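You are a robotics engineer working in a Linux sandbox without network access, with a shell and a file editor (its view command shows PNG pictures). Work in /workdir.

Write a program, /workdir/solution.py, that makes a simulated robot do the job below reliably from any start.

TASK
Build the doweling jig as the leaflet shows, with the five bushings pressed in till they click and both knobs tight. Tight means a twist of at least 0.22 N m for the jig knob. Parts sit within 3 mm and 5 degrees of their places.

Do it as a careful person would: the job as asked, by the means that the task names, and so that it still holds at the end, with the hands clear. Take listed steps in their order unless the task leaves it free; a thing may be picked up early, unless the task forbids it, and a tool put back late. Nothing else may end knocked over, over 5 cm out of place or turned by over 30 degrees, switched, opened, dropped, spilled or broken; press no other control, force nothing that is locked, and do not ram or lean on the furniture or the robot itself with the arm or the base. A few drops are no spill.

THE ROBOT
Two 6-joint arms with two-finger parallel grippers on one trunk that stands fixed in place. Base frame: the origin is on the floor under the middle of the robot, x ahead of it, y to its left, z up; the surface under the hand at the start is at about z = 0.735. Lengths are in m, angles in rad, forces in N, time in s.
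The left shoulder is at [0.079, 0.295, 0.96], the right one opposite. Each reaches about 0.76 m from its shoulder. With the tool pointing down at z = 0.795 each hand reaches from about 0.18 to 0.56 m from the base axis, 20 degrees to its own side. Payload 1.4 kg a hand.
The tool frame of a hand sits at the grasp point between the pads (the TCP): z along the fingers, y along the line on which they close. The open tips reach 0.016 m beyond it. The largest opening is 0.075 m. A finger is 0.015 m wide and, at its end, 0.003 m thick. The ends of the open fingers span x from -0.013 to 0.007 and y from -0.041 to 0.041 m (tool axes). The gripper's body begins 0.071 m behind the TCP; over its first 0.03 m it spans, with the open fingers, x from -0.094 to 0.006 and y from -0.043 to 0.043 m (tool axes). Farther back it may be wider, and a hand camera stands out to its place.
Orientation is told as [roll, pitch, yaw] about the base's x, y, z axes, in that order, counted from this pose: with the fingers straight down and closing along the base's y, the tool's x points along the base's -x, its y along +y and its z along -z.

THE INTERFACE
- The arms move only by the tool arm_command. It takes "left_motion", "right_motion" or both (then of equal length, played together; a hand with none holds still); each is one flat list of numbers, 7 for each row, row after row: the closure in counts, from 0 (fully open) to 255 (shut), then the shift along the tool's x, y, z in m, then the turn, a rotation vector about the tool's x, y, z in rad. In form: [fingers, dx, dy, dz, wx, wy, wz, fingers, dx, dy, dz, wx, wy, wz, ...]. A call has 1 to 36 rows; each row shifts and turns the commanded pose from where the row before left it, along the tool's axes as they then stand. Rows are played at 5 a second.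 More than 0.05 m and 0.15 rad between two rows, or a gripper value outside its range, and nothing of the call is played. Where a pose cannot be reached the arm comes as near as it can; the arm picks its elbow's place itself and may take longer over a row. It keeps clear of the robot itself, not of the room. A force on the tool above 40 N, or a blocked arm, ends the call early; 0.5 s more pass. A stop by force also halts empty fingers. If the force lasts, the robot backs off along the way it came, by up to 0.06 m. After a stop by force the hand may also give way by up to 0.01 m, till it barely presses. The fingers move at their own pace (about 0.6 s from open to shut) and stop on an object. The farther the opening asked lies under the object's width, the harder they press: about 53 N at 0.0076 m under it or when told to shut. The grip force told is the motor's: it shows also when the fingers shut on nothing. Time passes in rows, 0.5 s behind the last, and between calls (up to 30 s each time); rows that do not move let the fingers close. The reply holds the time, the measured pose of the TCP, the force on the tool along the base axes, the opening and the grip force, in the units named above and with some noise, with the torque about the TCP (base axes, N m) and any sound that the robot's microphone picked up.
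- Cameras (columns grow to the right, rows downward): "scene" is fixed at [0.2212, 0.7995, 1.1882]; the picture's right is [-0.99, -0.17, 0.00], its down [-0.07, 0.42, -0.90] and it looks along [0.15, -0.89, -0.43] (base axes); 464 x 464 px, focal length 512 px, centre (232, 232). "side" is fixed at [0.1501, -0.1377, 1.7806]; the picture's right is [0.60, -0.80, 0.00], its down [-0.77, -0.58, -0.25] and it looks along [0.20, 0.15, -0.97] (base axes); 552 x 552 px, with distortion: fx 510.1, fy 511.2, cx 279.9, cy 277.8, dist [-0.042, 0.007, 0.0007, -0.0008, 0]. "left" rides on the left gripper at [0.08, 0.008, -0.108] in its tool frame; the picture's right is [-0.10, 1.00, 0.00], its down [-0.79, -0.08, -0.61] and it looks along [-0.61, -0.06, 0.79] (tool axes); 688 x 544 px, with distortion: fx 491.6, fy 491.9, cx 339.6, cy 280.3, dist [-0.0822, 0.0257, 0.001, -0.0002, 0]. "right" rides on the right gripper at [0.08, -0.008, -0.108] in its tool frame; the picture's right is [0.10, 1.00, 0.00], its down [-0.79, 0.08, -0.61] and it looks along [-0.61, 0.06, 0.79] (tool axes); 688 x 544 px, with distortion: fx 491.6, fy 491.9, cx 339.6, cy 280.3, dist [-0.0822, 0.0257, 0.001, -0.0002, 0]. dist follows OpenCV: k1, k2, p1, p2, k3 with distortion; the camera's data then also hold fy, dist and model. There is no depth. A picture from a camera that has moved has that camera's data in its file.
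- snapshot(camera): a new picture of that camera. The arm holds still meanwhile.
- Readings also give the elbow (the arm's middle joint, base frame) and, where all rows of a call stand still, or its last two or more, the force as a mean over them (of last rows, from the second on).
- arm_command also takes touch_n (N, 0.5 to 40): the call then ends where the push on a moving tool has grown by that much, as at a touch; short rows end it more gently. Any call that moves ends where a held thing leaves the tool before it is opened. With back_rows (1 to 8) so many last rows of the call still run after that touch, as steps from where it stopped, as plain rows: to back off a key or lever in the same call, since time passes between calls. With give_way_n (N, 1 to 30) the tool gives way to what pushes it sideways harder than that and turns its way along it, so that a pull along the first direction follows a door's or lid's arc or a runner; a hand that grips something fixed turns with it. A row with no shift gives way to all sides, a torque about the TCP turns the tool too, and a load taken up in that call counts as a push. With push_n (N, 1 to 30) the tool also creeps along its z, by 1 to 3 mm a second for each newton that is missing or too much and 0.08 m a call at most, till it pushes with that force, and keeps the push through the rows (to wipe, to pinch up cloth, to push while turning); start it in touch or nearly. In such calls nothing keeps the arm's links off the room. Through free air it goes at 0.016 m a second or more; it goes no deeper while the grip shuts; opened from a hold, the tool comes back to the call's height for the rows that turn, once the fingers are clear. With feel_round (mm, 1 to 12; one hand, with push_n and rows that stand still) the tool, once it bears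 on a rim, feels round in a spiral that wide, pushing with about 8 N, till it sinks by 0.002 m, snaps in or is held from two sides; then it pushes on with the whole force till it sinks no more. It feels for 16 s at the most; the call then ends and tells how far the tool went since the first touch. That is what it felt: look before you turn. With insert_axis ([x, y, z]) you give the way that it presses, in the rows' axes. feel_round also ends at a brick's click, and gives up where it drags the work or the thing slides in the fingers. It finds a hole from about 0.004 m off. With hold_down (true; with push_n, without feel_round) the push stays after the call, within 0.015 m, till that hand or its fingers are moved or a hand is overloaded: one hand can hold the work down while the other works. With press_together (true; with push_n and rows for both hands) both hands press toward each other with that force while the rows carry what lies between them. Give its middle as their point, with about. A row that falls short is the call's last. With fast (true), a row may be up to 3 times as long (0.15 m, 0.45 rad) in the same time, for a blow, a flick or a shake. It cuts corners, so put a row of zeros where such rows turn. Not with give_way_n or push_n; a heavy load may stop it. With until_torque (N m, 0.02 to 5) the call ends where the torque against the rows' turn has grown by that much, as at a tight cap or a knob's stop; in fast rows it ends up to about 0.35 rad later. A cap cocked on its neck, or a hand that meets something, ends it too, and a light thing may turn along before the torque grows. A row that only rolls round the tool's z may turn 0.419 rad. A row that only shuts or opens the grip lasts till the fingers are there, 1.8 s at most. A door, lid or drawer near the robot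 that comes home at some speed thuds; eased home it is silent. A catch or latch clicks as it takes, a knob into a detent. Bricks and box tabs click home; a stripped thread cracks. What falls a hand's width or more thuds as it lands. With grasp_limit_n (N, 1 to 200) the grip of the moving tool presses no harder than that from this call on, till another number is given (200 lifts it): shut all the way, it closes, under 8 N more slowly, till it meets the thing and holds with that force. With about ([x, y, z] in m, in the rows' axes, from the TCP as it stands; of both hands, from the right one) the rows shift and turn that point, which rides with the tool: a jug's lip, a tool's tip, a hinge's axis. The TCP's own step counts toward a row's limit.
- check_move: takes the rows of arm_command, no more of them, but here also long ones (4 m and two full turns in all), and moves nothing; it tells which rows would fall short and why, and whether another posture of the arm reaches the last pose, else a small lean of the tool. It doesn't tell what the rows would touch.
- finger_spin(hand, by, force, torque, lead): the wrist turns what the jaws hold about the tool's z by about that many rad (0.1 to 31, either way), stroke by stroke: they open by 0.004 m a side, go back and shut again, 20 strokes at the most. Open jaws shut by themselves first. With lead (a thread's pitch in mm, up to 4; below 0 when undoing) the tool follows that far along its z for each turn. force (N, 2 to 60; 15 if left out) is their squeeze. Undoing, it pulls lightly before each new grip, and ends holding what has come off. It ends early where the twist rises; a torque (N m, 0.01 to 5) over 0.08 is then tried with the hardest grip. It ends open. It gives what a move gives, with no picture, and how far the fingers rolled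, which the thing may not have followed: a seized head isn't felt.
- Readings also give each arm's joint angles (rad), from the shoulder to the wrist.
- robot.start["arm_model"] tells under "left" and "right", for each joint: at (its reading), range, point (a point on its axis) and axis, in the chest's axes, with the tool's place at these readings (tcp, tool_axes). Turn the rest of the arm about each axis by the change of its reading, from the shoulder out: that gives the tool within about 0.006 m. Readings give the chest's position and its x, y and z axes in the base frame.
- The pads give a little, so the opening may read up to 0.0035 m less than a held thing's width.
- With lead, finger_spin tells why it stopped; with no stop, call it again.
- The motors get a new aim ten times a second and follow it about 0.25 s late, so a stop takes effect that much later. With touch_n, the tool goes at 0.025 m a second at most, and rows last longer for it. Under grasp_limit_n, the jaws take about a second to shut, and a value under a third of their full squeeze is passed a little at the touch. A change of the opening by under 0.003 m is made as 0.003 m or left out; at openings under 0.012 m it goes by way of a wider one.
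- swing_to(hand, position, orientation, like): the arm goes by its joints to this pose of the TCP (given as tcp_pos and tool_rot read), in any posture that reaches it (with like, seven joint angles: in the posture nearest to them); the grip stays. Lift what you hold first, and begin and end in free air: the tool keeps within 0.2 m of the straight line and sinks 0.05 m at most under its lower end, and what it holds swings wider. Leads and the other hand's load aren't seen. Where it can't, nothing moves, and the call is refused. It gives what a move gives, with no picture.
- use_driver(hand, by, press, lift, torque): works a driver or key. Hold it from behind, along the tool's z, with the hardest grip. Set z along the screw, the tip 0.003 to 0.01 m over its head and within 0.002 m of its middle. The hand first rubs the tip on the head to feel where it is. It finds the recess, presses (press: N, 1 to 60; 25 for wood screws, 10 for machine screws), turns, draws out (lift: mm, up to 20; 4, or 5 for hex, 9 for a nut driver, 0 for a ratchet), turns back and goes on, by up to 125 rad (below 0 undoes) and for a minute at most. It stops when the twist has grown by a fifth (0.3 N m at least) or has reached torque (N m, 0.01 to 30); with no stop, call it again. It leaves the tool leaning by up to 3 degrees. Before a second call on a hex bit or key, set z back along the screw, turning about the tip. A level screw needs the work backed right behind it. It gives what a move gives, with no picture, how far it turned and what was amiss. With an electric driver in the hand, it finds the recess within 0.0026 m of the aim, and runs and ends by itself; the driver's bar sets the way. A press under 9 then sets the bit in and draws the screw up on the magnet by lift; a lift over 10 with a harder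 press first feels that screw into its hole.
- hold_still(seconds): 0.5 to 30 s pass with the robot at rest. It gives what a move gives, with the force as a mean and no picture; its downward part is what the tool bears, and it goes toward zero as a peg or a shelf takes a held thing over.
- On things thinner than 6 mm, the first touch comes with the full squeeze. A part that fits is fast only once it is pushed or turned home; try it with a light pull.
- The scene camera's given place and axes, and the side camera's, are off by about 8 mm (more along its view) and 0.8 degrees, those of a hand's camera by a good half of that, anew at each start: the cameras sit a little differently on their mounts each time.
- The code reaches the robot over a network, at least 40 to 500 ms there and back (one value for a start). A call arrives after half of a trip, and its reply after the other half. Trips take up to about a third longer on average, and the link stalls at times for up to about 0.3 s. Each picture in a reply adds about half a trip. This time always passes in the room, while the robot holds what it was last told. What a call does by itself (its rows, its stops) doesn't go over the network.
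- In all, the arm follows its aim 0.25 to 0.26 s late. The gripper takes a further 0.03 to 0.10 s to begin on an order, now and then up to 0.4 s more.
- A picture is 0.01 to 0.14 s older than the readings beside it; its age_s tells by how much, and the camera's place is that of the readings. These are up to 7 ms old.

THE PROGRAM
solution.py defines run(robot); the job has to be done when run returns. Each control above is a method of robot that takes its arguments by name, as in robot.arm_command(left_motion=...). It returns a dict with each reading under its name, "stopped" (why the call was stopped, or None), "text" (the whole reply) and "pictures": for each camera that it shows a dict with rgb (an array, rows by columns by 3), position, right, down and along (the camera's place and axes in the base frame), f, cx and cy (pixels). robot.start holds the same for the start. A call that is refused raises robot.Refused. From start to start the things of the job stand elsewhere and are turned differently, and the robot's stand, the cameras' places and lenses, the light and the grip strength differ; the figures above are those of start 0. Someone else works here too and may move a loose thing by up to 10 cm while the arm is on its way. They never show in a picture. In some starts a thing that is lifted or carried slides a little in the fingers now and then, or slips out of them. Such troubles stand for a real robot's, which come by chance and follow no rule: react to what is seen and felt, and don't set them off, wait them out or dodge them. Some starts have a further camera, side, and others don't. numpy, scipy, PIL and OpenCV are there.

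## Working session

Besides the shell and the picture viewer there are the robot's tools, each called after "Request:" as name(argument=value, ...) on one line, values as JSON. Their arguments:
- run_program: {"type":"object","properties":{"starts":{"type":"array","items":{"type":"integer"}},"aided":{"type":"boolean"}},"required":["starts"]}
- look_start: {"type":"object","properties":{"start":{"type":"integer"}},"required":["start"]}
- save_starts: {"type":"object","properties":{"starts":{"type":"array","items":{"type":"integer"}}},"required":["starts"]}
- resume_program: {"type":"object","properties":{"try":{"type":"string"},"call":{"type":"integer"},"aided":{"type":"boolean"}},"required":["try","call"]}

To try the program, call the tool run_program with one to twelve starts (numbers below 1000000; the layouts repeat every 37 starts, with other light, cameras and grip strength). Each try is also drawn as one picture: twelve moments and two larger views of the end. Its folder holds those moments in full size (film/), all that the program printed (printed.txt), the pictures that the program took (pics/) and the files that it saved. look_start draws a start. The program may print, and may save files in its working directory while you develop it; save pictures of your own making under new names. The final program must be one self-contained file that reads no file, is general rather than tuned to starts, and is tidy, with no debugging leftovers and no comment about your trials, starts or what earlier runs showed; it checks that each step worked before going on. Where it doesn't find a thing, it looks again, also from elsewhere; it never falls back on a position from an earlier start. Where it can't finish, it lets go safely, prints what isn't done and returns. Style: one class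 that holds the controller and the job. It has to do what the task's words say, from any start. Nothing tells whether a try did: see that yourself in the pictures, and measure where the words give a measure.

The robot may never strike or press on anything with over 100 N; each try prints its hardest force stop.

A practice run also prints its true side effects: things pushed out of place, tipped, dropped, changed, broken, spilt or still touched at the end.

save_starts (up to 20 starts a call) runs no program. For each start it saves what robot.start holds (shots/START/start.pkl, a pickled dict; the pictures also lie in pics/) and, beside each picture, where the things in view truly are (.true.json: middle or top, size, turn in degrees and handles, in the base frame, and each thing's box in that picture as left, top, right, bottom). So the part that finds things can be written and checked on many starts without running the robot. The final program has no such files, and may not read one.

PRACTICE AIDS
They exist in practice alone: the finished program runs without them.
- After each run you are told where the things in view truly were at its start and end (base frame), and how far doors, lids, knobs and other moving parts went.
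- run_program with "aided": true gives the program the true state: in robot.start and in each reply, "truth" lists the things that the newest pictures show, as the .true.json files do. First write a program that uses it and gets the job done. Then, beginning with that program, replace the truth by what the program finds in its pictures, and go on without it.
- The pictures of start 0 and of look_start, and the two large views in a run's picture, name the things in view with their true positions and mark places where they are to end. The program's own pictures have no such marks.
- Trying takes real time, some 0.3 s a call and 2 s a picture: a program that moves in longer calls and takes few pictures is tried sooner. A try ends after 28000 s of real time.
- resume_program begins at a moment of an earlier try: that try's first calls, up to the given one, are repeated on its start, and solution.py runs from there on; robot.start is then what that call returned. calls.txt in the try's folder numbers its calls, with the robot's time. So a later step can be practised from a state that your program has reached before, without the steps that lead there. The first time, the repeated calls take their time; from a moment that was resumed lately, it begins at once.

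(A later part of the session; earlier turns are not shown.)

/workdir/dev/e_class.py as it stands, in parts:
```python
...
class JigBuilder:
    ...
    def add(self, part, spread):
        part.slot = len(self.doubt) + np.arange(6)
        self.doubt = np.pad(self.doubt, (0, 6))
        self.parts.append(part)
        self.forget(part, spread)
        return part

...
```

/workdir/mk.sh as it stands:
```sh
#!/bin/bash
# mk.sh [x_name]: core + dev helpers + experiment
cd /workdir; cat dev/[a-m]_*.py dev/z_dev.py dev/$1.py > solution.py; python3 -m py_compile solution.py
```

```bash
cd /workdir; export OMP_NUM_THREADS=1; cat dev/[a-m]_*.py > tmp/clean.py; cat > tmp/unused.py <<'E'
import ast,re,sys
s=open('/workdir/tmp/clean.py').read(); t=ast.parse(s)
names=set()
for n in t.body:
    if isinstance(n,(ast.FunctionDef,ast.ClassDef)):
        names.add(n.name)
        if isinstance(n,ast.ClassDef): names|={m.name for m in n.body if isinstance(m,ast.FunctionDef)}
    elif isinstance(n,ast.Assign): names|={x.id for tg in n.targets for x in ast.walk(tg) if isinstance(x,ast.Name)}
    elif isinstance(n,(ast.Import,ast.ImportFrom)): names|={a.asname or a.name for a in n.names}
print([n for n in names if len(re.findall(r'\b'+n+r'\b',s))<2])
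for f in ast.walk(t):
    if isinstance(f,ast.FunctionDef):
        st={x.id for x in ast.walk(f) if isinstance(x,ast.Name) and isinstance(x.ctx,ast.Store)}|{a.arg for a in f.args.args}; ld={x.id for x in ast.walk(f) if isinstance(x,ast.Name) and isinstance(x.ctx,ast.Load)}
        u=st-ld-{'_','self'}
        if u: print(f.name,u)
print(len(s.splitlines()),max(map(len,s.splitlines())))
E
python3 tmp/unused.py; grep -n "#" tmp/clean.py | grep -v "# ---" | cut -c1-170; ./mk.sh x_full
```

```text
['run']
2099 152
144:# An arm's calibration: 6 joint zero errors, the camera's shift and turn on its mount, 5 gains for the sag
145:# of the joints under the arm's weight, the play that the 6 joints have taken up, and the trunk's shift and lean.
331:# The ranges of each kind's lightness, redness and yellowness against the bench.
339:# What tells a block's top from its bottom (mm): the ticks on the bar, and the peg holes under the fence and the stop.
343:# The plinth's place is known to a few millimetres only: how much of its usual room the hand may give up there.
346:# A finger in the tool's frame (mm): for each z, how far its back lies outside of its pad, and the x of its heel.
484:# The ways in which each kind can rest, the usual one first.
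502:# The spread of a held part's pose in the tool's frame: as it was taken, after a slide, and after a long one.
554:# Where the hands go to look over the bench: x, y, z, lean and turn.
572:SWELL = 0.7  # by how many pixels light and blur may make a thing look larger or smaller
678:# A map of the bench from above, in cells of 2.5 mm.
1368:            # In free air so large a lead is an error in reckoning the command, as a stop leaves one.
```

Request:
run_program(starts=[1000,1008,1010,1020,1021,1022,1023,1024,1025,1030,1031,1032], aided=false)

```text
start 1000: the program ran to its end; ended at 1218 s after 760 calls; force stops 0; side effects: none; picture: runs/030_start1000/film.png
truly, at the start (base frame, m): jig bed middle [0.449, -0.211, 0.79], turned -86.0 degrees; jig fence middle [0.584, -0.071, 0.751], turned -87.0 degrees; jig stop middle [0.339, -0.299, 0.749], turned 1.0 degrees; guide bar middle [0.341, -0.114, 0.745], turned 88.0 degrees; turned spacer middle [0.568, 0.077, 0.755], turned 174.0 degrees; thick jig washer middle [0.482, -0.427, 0.739], turned 37.0 degrees; turned spacer middle [0.339, 0.183, 0.755], turned -156.0 degrees; thick jig washer middle [0.569, -0.321, 0.739], turned -129.0 degrees; small drill bushing middle [0.403, 0.072, 0.743], turned -125.0 degrees; medium drill bushing middle [0.688, 0.091, 0.744], turned -34.0 degrees; large drill bushing middle [0.313, 0.102, 0.748], turned 144.0 degrees; medium drill bushing middle [0.236, -0.223, 0.744], turned -141.0 degrees; small drill bushing middle [0.275, -0.161, 0.743], turned 175.0 degrees; jig knob middle [0.351, -0.434, 0.748], turned 19.0 degrees; jig knob middle [0.572, -0.414, 0.748], turned -178.0 degrees; bushing holder middle [0.478, 0.093, 0.748], turned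 -97.0 degrees
truly, at the end (base frame, m): jig bed middle [0.446, -0.21, 0.79], turned -85.0 degrees; jig fence middle [0.474, -0.208, 0.783], turned -85.0 degrees; jig stop middle [0.425, -0.142, 0.781], turned -85.0 degrees; guide bar middle [0.439, -0.211, 0.817], turned -85.0 degrees; turned spacer middle [0.448, -0.321, 0.787], turned 119.0 degrees; thick jig washer middle [0.429, -0.102, 0.831], turned 89.0 degrees; turned spacer middle [0.429, -0.102, 0.787], turned -122.0 degrees; thick jig washer middle [0.448, -0.32, 0.831], turned 13.0 degrees; small drill bushing middle [0.433, -0.15, 0.824], turned -172.0 degrees; medium drill bushing middle [0.442, -0.244, 0.824], turned -69.0 degrees; large drill bushing middle [0.439, -0.211, 0.824], turned -104.0 degrees; medium drill bushing middle [0.436, -0.178, 0.824], turned 113.0 degrees; small drill bushing middle [0.444, -0.273, 0.824], turned -95.0 degrees; jig knob middle [0.429, -0.102, 0.848], turned -138.0 degrees; jig knob middle [0.448, -0.321, 0.848], turned 170.0 degrees; raised panel middle [0.366, 0.36, 0.746], turned -93.0 degrees
Trying again: the knob is not where it was.
The jig is built.

start 1008: the program ran to its end; ended at 1416 s after 827 calls; force stops 0; side effects: none; picture: runs/030_start1008/film.png
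truly, at the start (base frame, m): jig bed middle [0.382, -0.04, 0.79], turned -96.0 degrees; jig fence middle [0.527, -0.068, 0.751], turned 80.0 degrees; jig stop middle [0.452, -0.286, 0.749], turned -127.0 degrees; guide bar middle [0.252, -0.031, 0.745], turned -90.0 degrees; turned spacer middle [0.322, 0.283, 0.755], turned -58.0 degrees; thick jig washer middle [0.262, -0.236, 0.739], turned 143.0 degrees; turned spacer middle [0.263, 0.141, 0.755], turned 102.0 degrees; thick jig washer middle [0.222, -0.313, 0.739], turned 106.0 degrees; small drill bushing middle [0.536, 0.059, 0.743], turned 1.0 degrees; medium drill bushing middle [0.285, 0.191, 0.744], turned -32.0 degrees; large drill bushing middle [0.337, 0.193, 0.748], turned 107.0 degrees; medium drill bushing middle [0.537, 0.228, 0.744], turned 145.0 degrees; small drill bushing middle [0.233, 0.271, 0.743], turned -158.0 degrees; jig knob middle [0.325, -0.318, 0.748], turned -49.0 degrees; jig knob middle [0.188, -0.071, 0.748], turned -120.0 degrees; bushing holder middle [0.428, 0.193, 0.748], turned -96.0 degrees
truly, at the end (base frame, m): jig bed middle [0.381, -0.04, 0.79], turned -96.0 degrees; jig fence middle [0.408, -0.043, 0.783], turned 84.0 degrees; jig stop middle [0.373, 0.031, 0.781], turned -96.0 degrees; guide bar middle [0.373, -0.039, 0.817], turned -96.0 degrees; turned spacer middle [0.385, 0.07, 0.787], turned 61.0 degrees; thick jig washer middle [0.385, 0.07, 0.831], turned 32.0 degrees; turned spacer middle [0.361, -0.149, 0.787], turned 76.0 degrees; thick jig washer middle [0.361, -0.149, 0.831], turned -34.0 degrees; small drill bushing middle [0.367, -0.101, 0.824], turned 156.0 degrees; medium drill bushing middle [0.377, -0.006, 0.824], turned -146.0 degrees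; large drill bushing middle [0.373, -0.039, 0.824], turned -139.0 degrees; medium drill bushing middle [0.37, -0.072, 0.824], turned -152.0 degrees; small drill bushing middle [0.38, 0.022, 0.824], turned 137.0 degrees; jig knob middle [0.385, 0.07, 0.848], turned 42.0 degrees; jig knob middle [0.361, -0.149, 0.848], turned -19.0 degrees; raised panel middle [0.316, 0.46, 0.746], turned -93.0 degrees
Trying again: the hand did not get to the small bushing.
Trying again: the hand did not get to the small bushing.
The jig is built.

start 1010: the program ran to its end; ended at 1364 s after 834 calls; force stops 0; side effects: none; picture: runs/030_start1010/film.png
truly, at the start (base frame, m): jig bed middle [0.432, -0.19, 0.79], turned -97.0 degrees; jig fence middle [0.555, -0.149, 0.751], turned -88.0 degrees; jig stop middle [0.518, -0.387, 0.749], turned -20.0 degrees; guide bar middle [0.307, -0.187, 0.745], turned -94.0 degrees; turned spacer middle [0.358, 0.006, 0.755], turned -49.0 degrees; thick jig washer middle [0.374, -0.465, 0.739], turned 169.0 degrees; turned spacer middle [0.395, 0.091, 0.755], turned 170.0 degrees; thick jig washer middle [0.472, -0.483, 0.739], turned -81.0 degrees; small drill bushing middle [0.529, 0.0, 0.743], turned 122.0 degrees; medium drill bushing middle [0.368, 0.139, 0.744], turned -29.0 degrees; large drill bushing middle [0.603, 0.085, 0.748], turned -9.0 degrees; medium drill bushing middle [0.299, 0.009, 0.744], turned -116.0 degrees; small drill bushing middle [0.319, 0.089, 0.743], turned 20.0 degrees; jig knob middle [0.237, -0.238, 0.748], turned 17.0 degrees; jig knob middle [0.399, -0.415, 0.748], turned -177.0 degrees; bushing holder middle [0.478, 0.043, 0.748], turned -97.0 degrees
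truly, at the end (base frame, m): jig bed middle [0.429, -0.188, 0.79], turned -97.0 degrees; jig fence middle [0.457, -0.192, 0.783], turned -97.0 degrees; jig stop middle [0.424, -0.117, 0.781], turned 82.0 degrees; guide bar middle [0.421, -0.186, 0.817], turned -97.0 degrees; turned spacer middle [0.435, -0.077, 0.787], turned 149.0 degrees; thick jig washer middle [0.435, -0.078, 0.831], turned 70.0 degrees; turned spacer middle [0.407, -0.296, 0.787], turned -15.0 degrees; thick jig washer middle [0.407, -0.296, 0.831], turned -59.0 degrees; small drill bushing middle [0.413, -0.248, 0.824], turned -111.0 degrees; medium drill bushing middle [0.425, -0.153, 0.824], turned -179.0 degrees; large drill bushing middle [0.421, -0.186, 0.824], turned -32.0 degrees; medium drill bushing middle [0.417, -0.219, 0.824], turned 107.0 degrees; small drill bushing middle [0.429, -0.125, 0.824], turned 162.0 degrees; jig knob middle [0.436, -0.078, 0.848], turned 90.0 degrees; jig knob middle [0.407, -0.296, 0.848], turned 14.0 degrees; knob stile middle [0.365, 0.527, 0.756], turned 83.0 degrees
Trying again: the medium bushing is not where it was.
Trying again: no hand could bring the small bushing from where it lay.
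The jig is built.

start 1020: the program ran to its end; ended at 1303 s after 796 calls; force stops 0; side effects: none; picture: runs/030_start1020/film.png
truly, at the start (base frame, m): jig bed middle [0.482, -0.19, 0.79], turned -97.0 degrees; jig fence middle [0.584, -0.223, 0.751], turned -94.0 degrees; jig stop middle [0.599, -0.369, 0.749], turned -58.0 degrees; guide bar middle [0.362, -0.177, 0.745], turned -98.0 degrees; turned spacer middle [0.587, -0.054, 0.755], turned -171.0 degrees; thick jig washer middle [0.477, -0.4, 0.739], turned -4.0 degrees; turned spacer middle [0.606, 0.065, 0.755], turned -51.0 degrees; thick jig washer middle [0.341, -0.372, 0.739], turned -117.0 degrees; small drill bushing middle [0.548, 0.0, 0.743], turned 81.0 degrees; medium drill bushing middle [0.333, 0.08, 0.744], turned -73.0 degrees; large drill bushing middle [0.635, -0.276, 0.748], turned 119.0 degrees; medium drill bushing middle [0.297, 0.001, 0.744], turned 150.0 degrees; small drill bushing middle [0.43, 0.156, 0.743], turned 47.0 degrees; jig knob middle [0.391, -0.437, 0.748], turned -163.0 degrees; jig knob middle [0.281, -0.35, 0.748], turned -56.0 degrees; bushing holder middle [0.489, 0.056, 0.748], turned -97.0 degrees
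truly, at the end (base frame, m): jig bed middle [0.478, -0.19, 0.79], turned -97.0 degrees; jig fence middle [0.506, -0.193, 0.783], turned -97.0 degrees; jig stop middle [0.471, -0.119, 0.781], turned -97.0 degrees; guide bar middle [0.47, -0.189, 0.817], turned -97.0 degrees; turned spacer middle [0.482, -0.08, 0.787], turned -163.0 degrees; thick jig washer middle [0.457, -0.298, 0.831], turned -148.0 degrees; turned spacer middle [0.458, -0.299, 0.787], turned 111.0 degrees; thick jig washer middle [0.483, -0.08, 0.831], turned 74.0 degrees; small drill bushing middle [0.463, -0.251, 0.824], turned -112.0 degrees; medium drill bushing middle [0.466, -0.222, 0.824], turned -94.0 degrees; large drill bushing middle [0.47, -0.189, 0.824], turned 142.0 degrees; medium drill bushing middle [0.473, -0.157, 0.824], turned -112.0 degrees; small drill bushing middle [0.477, -0.128, 0.824], turned 120.0 degrees; jig knob middle [0.458, -0.298, 0.848], turned -161.0 degrees; jig knob middle [0.483, -0.08, 0.848], turned 16.0 degrees; knob stile middle [0.415, 0.527, 0.756], turned 83.0 degrees
The jig is built.

start 1021: the program ran to its end; ended at 1433 s after 774 calls; force stops 0; side effects: none; picture: runs/030_start1021/film.png
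truly, at the start (base frame, m): jig bed middle [0.432, -0.19, 0.79], turned -97.0 degrees; jig fence middle [0.571, -0.003, 0.751], turned -95.0 degrees; jig stop middle [0.55, -0.23, 0.749], turned 22.0 degrees; guide bar middle [0.319, -0.198, 0.745], turned 92.0 degrees; turned spacer middle [0.273, 0.033, 0.755], turned 104.0 degrees; thick jig washer middle [0.259, -0.059, 0.739], turned -136.0 degrees; turned spacer middle [0.337, 0.16, 0.755], turned -129.0 degrees; thick jig washer middle [0.269, -0.393, 0.739], turned -170.0 degrees; small drill bushing middle [0.342, 0.012, 0.743], turned 9.0 degrees; medium drill bushing middle [0.404, 0.142, 0.744], turned -141.0 degrees; large drill bushing middle [0.35, 0.069, 0.748], turned -115.0 degrees; medium drill bushing middle [0.237, -0.135, 0.744], turned -113.0 degrees; small drill bushing middle [0.491, 0.138, 0.743], turned 108.0 degrees; jig knob middle [0.35, -0.414, 0.748], turned 12.0 degrees; jig knob middle [0.288, -0.467, 0.748], turned 177.0 degrees; bushing holder middle [0.478, 0.043, 0.748], turned -97.0 degrees
truly, at the end (base frame, m): jig bed middle [0.432, -0.19, 0.79], turned -97.0 degrees; jig fence middle [0.46, -0.193, 0.783], turned -97.0 degrees; jig stop middle [0.425, -0.119, 0.781], turned -97.0 degrees; guide bar middle [0.424, -0.188, 0.817], turned 83.0 degrees; turned spacer middle [0.436, -0.079, 0.787], turned -76.0 degrees; thick jig washer middle [0.411, -0.298, 0.831], turned -149.0 degrees; turned spacer middle [0.412, -0.298, 0.787], turned 179.0 degrees; thick jig washer middle [0.436, -0.079, 0.831], turned -130.0 degrees; small drill bushing middle [0.431, -0.127, 0.824], turned 160.0 degrees; medium drill bushing middle [0.42, -0.221, 0.824], turned -107.0 degrees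; large drill bushing middle [0.424, -0.188, 0.824], turned 14.0 degrees; medium drill bushing middle [0.428, -0.155, 0.824], turned 174.0 degrees; small drill bushing middle [0.417, -0.25, 0.824], turned -93.0 degrees; jig knob middle [0.412, -0.298, 0.848], turned -162.0 degrees; jig knob middle [0.437, -0.079, 0.848], turned 58.0 degrees; raised panel middle [0.366, 0.31, 0.746], turned -93.0 degrees
Trying again: the fence is not where it was.
The jig is built.

start 1022: the program ran to its end; ended at 1592 s after 805 calls; force stops 0; side effects: none; picture: runs/030_start1022/film.png
truly, at the start (base frame, m): jig bed middle [0.432, -0.09, 0.79], turned -97.0 degrees; jig fence middle [0.554, -0.01, 0.751], turned 90.0 degrees; jig stop middle [0.421, -0.371, 0.749], turned -166.0 degrees; guide bar middle [0.283, -0.14, 0.745], turned -94.0 degrees; turned spacer middle [0.364, 0.099, 0.755], turned -163.0 degrees; thick jig washer middle [0.477, -0.279, 0.739], turned 83.0 degrees; turned spacer middle [0.305, 0.256, 0.755], turned 145.0 degrees; thick jig washer middle [0.495, -0.405, 0.739], turned -67.0 degrees; small drill bushing middle [0.321, 0.044, 0.743], turned 129.0 degrees; medium drill bushing middle [0.526, 0.248, 0.744], turned -158.0 degrees; large drill bushing middle [0.337, 0.163, 0.748], turned 112.0 degrees; medium drill bushing middle [0.279, 0.06, 0.744], turned -115.0 degrees; small drill bushing middle [0.526, -0.127, 0.743], turned -99.0 degrees; jig knob middle [0.574, -0.297, 0.748], turned 135.0 degrees; jig knob middle [0.305, -0.382, 0.748], turned 138.0 degrees; bushing holder middle [0.478, 0.143, 0.748], turned -97.0 degrees
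truly, at the end (base frame, m): jig bed middle [0.43, -0.09, 0.79], turned -98.0 degrees; jig fence middle [0.457, -0.094, 0.783], turned 82.0 degrees; jig stop middle [0.425, -0.018, 0.781], turned -99.0 degrees; guide bar middle [0.421, -0.089, 0.817], turned -98.0 degrees; turned spacer middle [0.407, -0.197, 0.787], turned 163.0 degrees; thick jig washer middle [0.436, 0.02, 0.831], turned 60.0 degrees; turned spacer middle [0.436, 0.02, 0.787], turned 123.0 degrees; thick jig washer middle [0.407, -0.198, 0.831], turned 120.0 degrees; small drill bushing middle [0.43, -0.028, 0.824], turned 155.0 degrees; medium drill bushing middle [0.417, -0.122, 0.824], turned -78.0 degrees; large drill bushing middle [0.421, -0.089, 0.824], turned 90.0 degrees; medium drill bushing middle [0.426, -0.056, 0.824], turned -154.0 degrees; small drill bushing middle [0.413, -0.15, 0.824], turned -88.0 degrees; jig knob middle [0.407, -0.198, 0.848], turned 114.0 degrees; jig knob middle [0.437, 0.02, 0.848], turned -116.0 degrees; raised panel middle [0.366, 0.41, 0.746], turned -93.0 degrees
Trying again: the spacer is not where it was.
The jig is built.

start 1023: the program ran to its end; ended at 1558 s after 1166 calls; force stops 0; side effects: none; picture: runs/030_start1023/film.png
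truly, at the start (base frame, m): jig bed middle [0.382, -0.04, 0.79], turned -97.0 degrees; jig fence middle [0.514, -0.051, 0.751], turned 72.0 degrees; jig stop middle [0.203, -0.31, 0.749], turned 80.0 degrees; guide bar middle [0.27, -0.104, 0.745], turned -88.0 degrees; turned spacer middle [0.514, 0.199, 0.755], turned 108.0 degrees; thick jig washer middle [0.275, -0.355, 0.739], turned 107.0 degrees; turned spacer middle [0.293, 0.283, 0.755], turned 79.0 degrees; thick jig washer middle [0.189, 0.027, 0.739], turned -44.0 degrees; small drill bushing middle [0.33, 0.177, 0.743], turned 159.0 degrees; medium drill bushing middle [0.523, 0.089, 0.744], turned -22.0 degrees; large drill bushing middle [0.345, 0.284, 0.748], turned -134.0 degrees; medium drill bushing middle [0.236, 0.177, 0.744], turned 107.0 degrees; small drill bushing middle [0.521, 0.248, 0.743], turned -28.0 degrees; jig knob middle [0.401, -0.296, 0.748], turned -165.0 degrees; jig knob middle [0.5, -0.245, 0.748], turned 120.0 degrees; bushing holder middle [0.428, 0.193, 0.748], turned -97.0 degrees
truly, at the end (base frame, m): jig bed middle [0.381, -0.04, 0.79], turned -97.0 degrees; jig fence middle [0.408, -0.044, 0.783], turned 83.0 degrees; jig stop middle [0.374, 0.031, 0.781], turned 83.0 degrees; guide bar middle [0.372, -0.04, 0.817], turned -97.0 degrees; turned spacer middle [0.36, -0.149, 0.787], turned 106.0 degrees; thick jig washer middle [0.386, 0.07, 0.831], turned 179.0 degrees; turned spacer middle [0.386, 0.07, 0.787], turned 56.0 degrees; thick jig washer middle [0.359, -0.148, 0.831], turned -126.0 degrees; small drill bushing middle [0.364, -0.101, 0.824], turned 173.0 degrees; medium drill bushing middle [0.376, -0.007, 0.824], turned -159.0 degrees; large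 drill bushing middle [0.372, -0.04, 0.824], turned 175.0 degrees; medium drill bushing middle [0.368, -0.072, 0.824], turned -49.0 degrees; small drill bushing middle [0.38, 0.022, 0.824], turned -156.0 degrees; jig knob middle [0.386, 0.07, 0.848], turned 150.0 degrees; jig knob middle [0.359, -0.148, 0.848], turned 113.0 degrees; raised panel middle [0.316, 0.46, 0.746], turned -93.0 degrees
Trying again: the stop would not go to its place.
Trying again: the hand did not get to the stop.
Trying again: the stop would not go to its place.
The jig is built.

start 1024: the program ran to its end; ended at 1331 s after 771 calls; force stops 0; side effects: none; picture: runs/030_start1024/film.png
truly, at the start (base frame, m): jig bed middle [0.432, -0.04, 0.79], turned -97.0 degrees; jig fence middle [0.555, -0.124, 0.751], turned 75.0 degrees; jig stop middle [0.522, -0.317, 0.749], turned -13.0 degrees; guide bar middle [0.271, -0.048, 0.745], turned -110.0 degrees; turned spacer middle [0.379, 0.142, 0.755], turned -150.0 degrees; thick jig washer middle [0.453, -0.244, 0.739], turned 140.0 degrees; turned spacer middle [0.325, 0.311, 0.755], turned -178.0 degrees; thick jig washer middle [0.487, -0.399, 0.739], turned 7.0 degrees; small drill bushing middle [0.608, 0.191, 0.743], turned 133.0 degrees; medium drill bushing middle [0.297, 0.119, 0.744], turned 49.0 degrees; large drill bushing middle [0.546, 0.036, 0.748], turned -140.0 degrees; medium drill bushing middle [0.452, 0.297, 0.744], turned 22.0 degrees; small drill bushing middle [0.297, 0.184, 0.743], turned 141.0 degrees; jig knob middle [0.4, -0.33, 0.748], turned 118.0 degrees; jig knob middle [0.339, -0.227, 0.748], turned -177.0 degrees; bushing holder middle [0.478, 0.193, 0.748], turned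 -97.0 degrees
truly, at the end (base frame, m): jig bed middle [0.432, -0.04, 0.79], turned -97.0 degrees; jig fence middle [0.46, -0.044, 0.783], turned 83.0 degrees; jig stop middle [0.425, 0.031, 0.781], turned -97.0 degrees; guide bar middle [0.425, -0.04, 0.817], turned -97.0 degrees; turned spacer middle [0.411, -0.149, 0.787], turned 180.0 degrees; thick jig washer middle [0.438, 0.069, 0.831], turned 105.0 degrees; turned spacer middle [0.437, 0.07, 0.787], turned 0.0 degrees; thick jig washer middle [0.411, -0.149, 0.831], turned 47.0 degrees; small drill bushing middle [0.417, -0.102, 0.824], turned 123.0 degrees; medium drill bushing middle [0.421, -0.073, 0.824], turned -170.0 degrees; large drill bushing middle [0.425, -0.04, 0.824], turned -132.0 degrees; medium drill bushing middle [0.429, -0.007, 0.824], turned -157.0 degrees; small drill bushing middle [0.432, 0.021, 0.824], turned -86.0 degrees; jig knob middle [0.411, -0.149, 0.848], turned 111.0 degrees; jig knob middle [0.437, 0.07, 0.848], turned 151.0 degrees; raised panel middle [0.366, 0.46, 0.746], turned -93.0 degrees
Trying again: the small bushing is not where it was.
The jig is built.

start 1025: the program ran to its end; ended at 1406 s after 812 calls; force stops 0; side effects: none; picture: runs/030_start1025/film.png
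truly, at the start (base frame, m): jig bed middle [0.482, -0.04, 0.79], turned -97.0 degrees; jig fence middle [0.61, -0.044, 0.751], turned -94.0 degrees; jig stop middle [0.519, -0.318, 0.749], turned -28.0 degrees; guide bar middle [0.339, 0.101, 0.745], turned -103.0 degrees; turned spacer middle [0.338, -0.077, 0.755], turned -103.0 degrees; thick jig washer middle [0.29, -0.23, 0.739], turned -30.0 degrees; turned spacer middle [0.6, 0.088, 0.755], turned -28.0 degrees; thick jig washer middle [0.326, -0.315, 0.739], turned 13.0 degrees; small drill bushing middle [0.386, -0.09, 0.743], turned 63.0 degrees; medium drill bushing middle [0.648, 0.177, 0.744], turned -161.0 degrees; large drill bushing middle [0.418, 0.312, 0.748], turned 52.0 degrees; medium drill bushing middle [0.62, 0.241, 0.744], turned -84.0 degrees; small drill bushing middle [0.572, 0.269, 0.743], turned -68.0 degrees; jig knob middle [0.352, -0.239, 0.748], turned 143.0 degrees; jig knob middle [0.571, -0.247, 0.748], turned 39.0 degrees; bushing holder middle [0.512, 0.204, 0.748], turned -109.0 degrees
truly, at the end (base frame, m): jig bed middle [0.482, -0.041, 0.79], turned -97.0 degrees; jig fence middle [0.51, -0.045, 0.783], turned -97.0 degrees; jig stop middle [0.476, 0.03, 0.781], turned -97.0 degrees; guide bar middle [0.474, -0.04, 0.817], turned -97.0 degrees; turned spacer middle [0.487, 0.069, 0.787], turned 148.0 degrees; thick jig washer middle [0.487, 0.069, 0.831], turned 13.0 degrees; turned spacer middle [0.461, -0.15, 0.787], turned -48.0 degrees; thick jig washer middle [0.461, -0.149, 0.831], turned 34.0 degrees; small drill bushing middle [0.481, 0.021, 0.824], turned -86.0 degrees; medium drill bushing middle [0.47, -0.073, 0.824], turned -167.0 degrees; large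 drill bushing middle [0.474, -0.04, 0.824], turned -59.0 degrees; medium drill bushing middle [0.478, -0.008, 0.824], turned -143.0 degrees; small drill bushing middle [0.467, -0.102, 0.824], turned 121.0 degrees; jig knob middle [0.487, 0.069, 0.848], turned 88.0 degrees; jig knob middle [0.461, -0.149, 0.848], turned 21.0 degrees; raised panel middle [0.416, 0.46, 0.746], turned -93.0 degrees
Trying again: the fence slipped out.
The jig is built.

start 1030: the program ran to its end; ended at 1240 s after 751 calls; force stops 0; side effects: none; picture: runs/030_start1030/film.png
truly, at the start (base frame, m): jig bed middle [0.432, -0.19, 0.79], turned -97.0 degrees; jig fence middle [0.537, -0.317, 0.751], turned 92.0 degrees; jig stop middle [0.535, -0.461, 0.749], turned 89.0 degrees; guide bar middle [0.306, -0.158, 0.745], turned -97.0 degrees; turned spacer middle [0.306, 0.156, 0.755], turned 4.0 degrees; thick jig washer middle [0.319, -0.405, 0.739], turned -106.0 degrees; turned spacer middle [0.259, 0.038, 0.755], turned -117.0 degrees; thick jig washer middle [0.362, -0.5, 0.739], turned 50.0 degrees; small drill bushing middle [0.448, 0.161, 0.743], turned 124.0 degrees; medium drill bushing middle [0.583, -0.097, 0.744], turned 161.0 degrees; large drill bushing middle [0.321, 0.058, 0.748], turned -64.0 degrees; medium drill bushing middle [0.383, 0.078, 0.744], turned 23.0 degrees; small drill bushing middle [0.383, -0.018, 0.743], turned -67.0 degrees; jig knob middle [0.378, -0.431, 0.748], turned -114.0 degrees; jig knob middle [0.25, -0.363, 0.748], turned -155.0 degrees; bushing holder middle [0.478, 0.043, 0.748], turned -97.0 degrees
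truly, at the end (base frame, m): jig bed middle [0.432, -0.19, 0.79], turned -94.0 degrees; jig fence middle [0.459, -0.193, 0.783], turned -94.0 degrees; jig stop middle [0.422, -0.12, 0.781], turned 86.0 degrees; guide bar middle [0.423, -0.19, 0.817], turned -94.0 degrees; turned spacer middle [0.416, -0.3, 0.787], turned -75.0 degrees; thick jig washer middle [0.431, -0.08, 0.831], turned -50.0 degrees; turned spacer middle [0.431, -0.08, 0.787], turned 64.0 degrees; thick jig washer middle [0.417, -0.3, 0.831], turned 77.0 degrees; small drill bushing middle [0.419, -0.252, 0.824], turned -90.0 degrees; medium drill bushing middle [0.421, -0.223, 0.824], turned -60.0 degrees; large drill bushing middle [0.423, -0.19, 0.824], turned -98.0 degrees; medium drill bushing middle [0.425, -0.158, 0.824], turned -90.0 degrees; small drill bushing middle [0.427, -0.129, 0.824], turned -170.0 degrees; jig knob middle [0.416, -0.3, 0.848], turned -125.0 degrees; jig knob middle [0.431, -0.08, 0.848], turned -123.0 degrees; knob stile middle [0.365, 0.527, 0.756], turned 83.0 degrees
The jig is built.

start 1031: the program ran to its end; ended at 1303 s after 821 calls; force stops 0; side effects: none; picture: runs/030_start1031/film.png
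truly, at the start (base frame, m): jig bed middle [0.382, -0.04, 0.79], turned -97.0 degrees; jig fence middle [0.518, 0.043, 0.751], turned 98.0 degrees; jig stop middle [0.206, -0.327, 0.749], turned 67.0 degrees; guide bar middle [0.259, -0.022, 0.745], turned -95.0 degrees; turned spacer middle [0.327, 0.161, 0.755], turned -23.0 degrees; thick jig washer middle [0.461, -0.291, 0.739], turned 121.0 degrees; turned spacer middle [0.34, 0.287, 0.755], turned -96.0 degrees; thick jig washer middle [0.407, -0.363, 0.739], turned 73.0 degrees; small drill bushing middle [0.558, 0.212, 0.743], turned -62.0 degrees; medium drill bushing middle [0.204, 0.199, 0.744], turned -72.0 degrees; large drill bushing middle [0.344, 0.218, 0.748], turned -154.0 degrees; medium drill bushing middle [0.21, 0.152, 0.744], turned 164.0 degrees; small drill bushing middle [0.289, 0.308, 0.743], turned -154.0 degrees; jig knob middle [0.186, -0.02, 0.748], turned 177.0 degrees; jig knob middle [0.227, -0.253, 0.748], turned -120.0 degrees; bushing holder middle [0.428, 0.193, 0.748], turned -97.0 degrees
truly, at the end (base frame, m): jig bed middle [0.381, -0.04, 0.79], turned -97.0 degrees; jig fence middle [0.408, -0.043, 0.783], turned 83.0 degrees; jig stop middle [0.374, 0.031, 0.781], turned -97.0 degrees; guide bar middle [0.372, -0.039, 0.817], turned -97.0 degrees; turned spacer middle [0.361, -0.148, 0.787], turned -60.0 degrees; thick jig washer middle [0.36, -0.148, 0.831], turned -5.0 degrees; turned spacer middle [0.386, 0.071, 0.787], turned 17.0 degrees; thick jig washer middle [0.385, 0.07, 0.831], turned 137.0 degrees; small drill bushing middle [0.379, 0.022, 0.824], turned -154.0 degrees; medium drill bushing middle [0.369, -0.072, 0.824], turned -142.0 degrees; large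 drill bushing middle [0.372, -0.039, 0.824], turned 171.0 degrees; medium drill bushing middle [0.376, -0.007, 0.824], turned -97.0 degrees; small drill bushing middle [0.365, -0.101, 0.824], turned -19.0 degrees; jig knob middle [0.36, -0.148, 0.848], turned -138.0 degrees; jig knob middle [0.386, 0.07, 0.848], turned 76.0 degrees; raised panel middle [0.316, 0.46, 0.746], turned -93.0 degrees
The jig is built.

start 1032: the program ran to its end; ended at 1405 s after 831 calls; force stops 0; side effects: none; picture: runs/030_start1032/film.png
truly, at the start (base frame, m): jig bed middle [0.432, -0.19, 0.79], turned -97.0 degrees; jig fence middle [0.569, -0.274, 0.751], turned 97.0 degrees; jig stop middle [0.416, -0.42, 0.749], turned -27.0 degrees; guide bar middle [0.297, -0.173, 0.745], turned -96.0 degrees; turned spacer middle [0.363, 0.133, 0.755], turned -139.0 degrees; thick jig washer middle [0.357, -0.485, 0.739], turned 9.0 degrees; turned spacer middle [0.304, 0.051, 0.755], turned 178.0 degrees; thick jig washer middle [0.228, -0.46, 0.739], turned 163.0 degrees; small drill bushing middle [0.516, -0.017, 0.743], turned 178.0 degrees; medium drill bushing middle [0.519, 0.154, 0.744], turned -176.0 degrees; large drill bushing middle [0.302, 0.101, 0.748], turned 155.0 degrees; medium drill bushing middle [0.596, 0.064, 0.744], turned 92.0 degrees; small drill bushing middle [0.517, 0.026, 0.743], turned 84.0 degrees; jig knob middle [0.245, -0.359, 0.748], turned 27.0 degrees; jig knob middle [0.501, -0.374, 0.748], turned 12.0 degrees; knob stile middle [0.365, 0.527, 0.756], turned 83.0 degrees
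truly, at the end (base frame, m): jig bed middle [0.43, -0.19, 0.79], turned -95.0 degrees; jig fence middle [0.458, -0.193, 0.783], turned -95.0 degrees; jig stop middle [0.422, -0.119, 0.781], turned 84.0 degrees; guide bar middle [0.422, -0.189, 0.817], turned -95.0 degrees; turned spacer middle [0.412, -0.299, 0.787], turned 109.0 degrees; thick jig washer middle [0.413, -0.299, 0.831], turned 32.0 degrees; turned spacer middle [0.432, -0.08, 0.787], turned 156.0 degrees; thick jig washer middle [0.431, -0.08, 0.831], turned -160.0 degrees; small drill bushing middle [0.427, -0.127, 0.824], turned 160.0 degrees; medium drill bushing middle [0.419, -0.222, 0.824], turned 104.0 degrees; large drill bushing middle [0.422, -0.189, 0.824], turned -91.0 degrees; medium drill bushing middle [0.425, -0.156, 0.824], turned -107.0 degrees; small drill bushing middle [0.416, -0.251, 0.824], turned -83.0 degrees; jig knob middle [0.432, -0.08, 0.848], turned 91.0 degrees; jig knob middle [0.413, -0.299, 0.848], turned 131.0 degrees; knob stile middle [0.365, 0.527, 0.756], turned 83.0 degrees
Trying again: the medium bushing is not where it was.
Trying again: no hand could bring the small bushing from where it lay.
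The jig is built.
```

```bash
cd /workdir; for d in runs/030_*; do echo "== $d snaps $(grep -c 'heard: snap' $d/notes.txt) other: $(grep -o 'heard: [a-z, ]*' $d/notes.txt | grep -v 'heard: snap$' | sort | uniq -c | tr '\n' ' ')"; grep -E "MISHAP|SLID" $d/notes.txt | cut -c1-110; grep "F22" $d/notes.txt | sed 's/np.float64//g' | cut -c1-150 | sed 's/\] \[.*/]/' ; done
```

```text
== runs/030_start1000 snaps 5 other: 
[497 739s] MISHAP the knob is not where it was
[621 973s]   stroke 19/45 F22 [0.17, 0.2, 0.19, 0.32, 0.37, 0.41, 0.44, 0.54]
[756 1211s]   stroke 19/45 F22 [0.17, 0.26, 0.23, 0.33, 0.38, 0.47, 0.48, 0.56]
== runs/030_start1008 snaps 5 other: 
[216 336s] MISHAP the hand did not get to the small bushing
[238 371s] MISHAP the hand did not get to the small bushing
[686 1154s]   stroke 15/45 F22 [0.14, 0.3, 0.34, 0.42, 0.37, 0.47, 0.49]
[823 1407s]   stroke 19/45 F22 [0.19, 0.22, 0.26, 0.39, 0.33, 0.42, 0.48, 0.58]
== runs/030_start1010 snaps 5 other: 
[373 583s] MISHAP the medium bushing is not where it was
[441 694s] MISHAP no hand could bring the small bushing from where it lay
[693 1109s]   stroke 28/45 F22 [0.22, 0.32, 0.39, 0.38, 0.3, 0.31, 0.11, 0.06, 0.32, 0.44, 0.52]
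[830 1358s]   stroke 23/45 F22 [0.06, 0.11, 0.06, 0.23, 0.31, 0.37, 0.39, 0.45, 0.49, 0.53]
== runs/030_start1020 snaps 5 other: 
[645 1034s]   stroke 20/45 F22 [0.15, 0.27, 0.3, 0.36, 0.43, 0.2, 0.24, 0.49]
[655 1047s]   stroke 4/45 F22 [0.27, 0.4, 0.54]
[792 1297s]   stroke 21/45 F22 [0.08, 0.1, 0.2, 0.25, 0.38, 0.35, 0.4, 0.45, 0.52]
== runs/030_start1021 snaps 5 other: 
[49 106s] MISHAP the fence is not where it was
[639 1160s]   stroke 11/45 F22 [0.21, 0.33, 0.37, 0.42, 0.53]
[770 1425s]   stroke 19/45 F22 [0.15, 0.24, 0.28, 0.34, 0.39, 0.47, 0.44, 0.55]
== runs/030_start1022 snaps 5 other: 
[160 320s] MISHAP the spacer is not where it was
[673 1306s]   stroke 26/45 F22 [0.17, 0.25, 0.01, 0.03, 0.24, 0.32, 0.35, 0.37, 0.49, 0.58]
[801 1584s]   stroke 12/45 F22 [-0.02, 0.33, 0.34, 0.35, 0.41, 0.51]
== runs/030_start1023 snaps 5 other: 
[218 219s] MISHAP the stop would not go to its place
[247 248s] MISHAP the hand did not get to the stop
[450 416s] MISHAP the stop would not go to its place
[1026 1302s]   stroke 20/45 F22 [0.25, 0.4, 0.3, 0.37, 0.42, 0.43, 0.45, 0.51]
[1162 1551s]   stroke 23/45 F22 [0.05, 0.28, 0.29, 0.33, 0.41, 0.4, 0.45, 0.39, 0.39, 0.51]
== runs/030_start1024 snaps 5 other: 
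[180 299s] MISHAP the small bushing is not where it was
[607 1041s]   stroke 13/45 F22 [0.02, 0.05, 0.29, 0.36, 0.46, 0.49]
[621 1058s]   stroke 16/45 F22 [0.26, 0.45, 0.21, -0.04, 0.11, 0.41, 0.55]
[757 1309s]   stroke 19/45 F22 [0.17, 0.2, 0.3, 0.3, 0.35, 0.44, 0.46, 0.5]
[767 1322s]   stroke 4/45 F22 [0.17, 0.47, 0.58]
== runs/030_start1025 snaps 5 other: 
[59 113s] MISHAP the fence slipped out
[657 1110s]   stroke 22/45 F22 [0.13, 0.15, 0.2, 0.29, 0.3, 0.38, 0.43, 0.43, 0.57]
[808 1398s]   stroke 12/45 F22 [0.14, 0.27, 0.36, 0.41, 0.52]
== runs/030_start1030 snaps 5 other: 
[620 997s]   stroke 28/45 F22 [0.18, 0.25, 0.26, 0.35, 0.36, 0.29, 0.14, 0.18, 0.42, 0.48, 0.53]
[747 1233s]   stroke 19/45 F22 [0.11, 0.2, 0.31, 0.31, 0.35, 0.39, 0.48, 0.58]
== runs/030_start1031 snaps 5 other: 
[351 522s]   SLID [-0.35 -0.46  1.41] [ 1.74 -7.28 -1.17] 
[677 1053s]   SLID [-1.26  0.32  1.34] [ 0.45 -4.54 -0.43] 
[663 1032s]   stroke 31/45 F22 [0.18, 0.27, 0.27, 0.28, 0.06, 0.02, 0.26, 0.33, 0.43, 0.41, 0.47, 0.64]
[817 1296s]   stroke 25/45 F22 [-0.1, 0.06, 0.19, 0.21, 0.3, 0.34, 0.38, 0.37, 0.46, 0.5]
== runs/030_start1032 snaps 5 other: 
[284 448s] MISHAP the medium bushing is not where it was
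[457 752s] MISHAP no hand could bring the small bushing from where it lay
[694 1145s]   stroke 31/45 F22 [0.09, 0.24, 0.24, 0.22, 0.16, -0.05, 0.02, 0.29, 0.34, 0.39, 0.45, 0.52]
[827 1398s]   stroke 13/45 F22 [0.12, 0.29, 0.3, 0.3, 0.38, 0.5]
```

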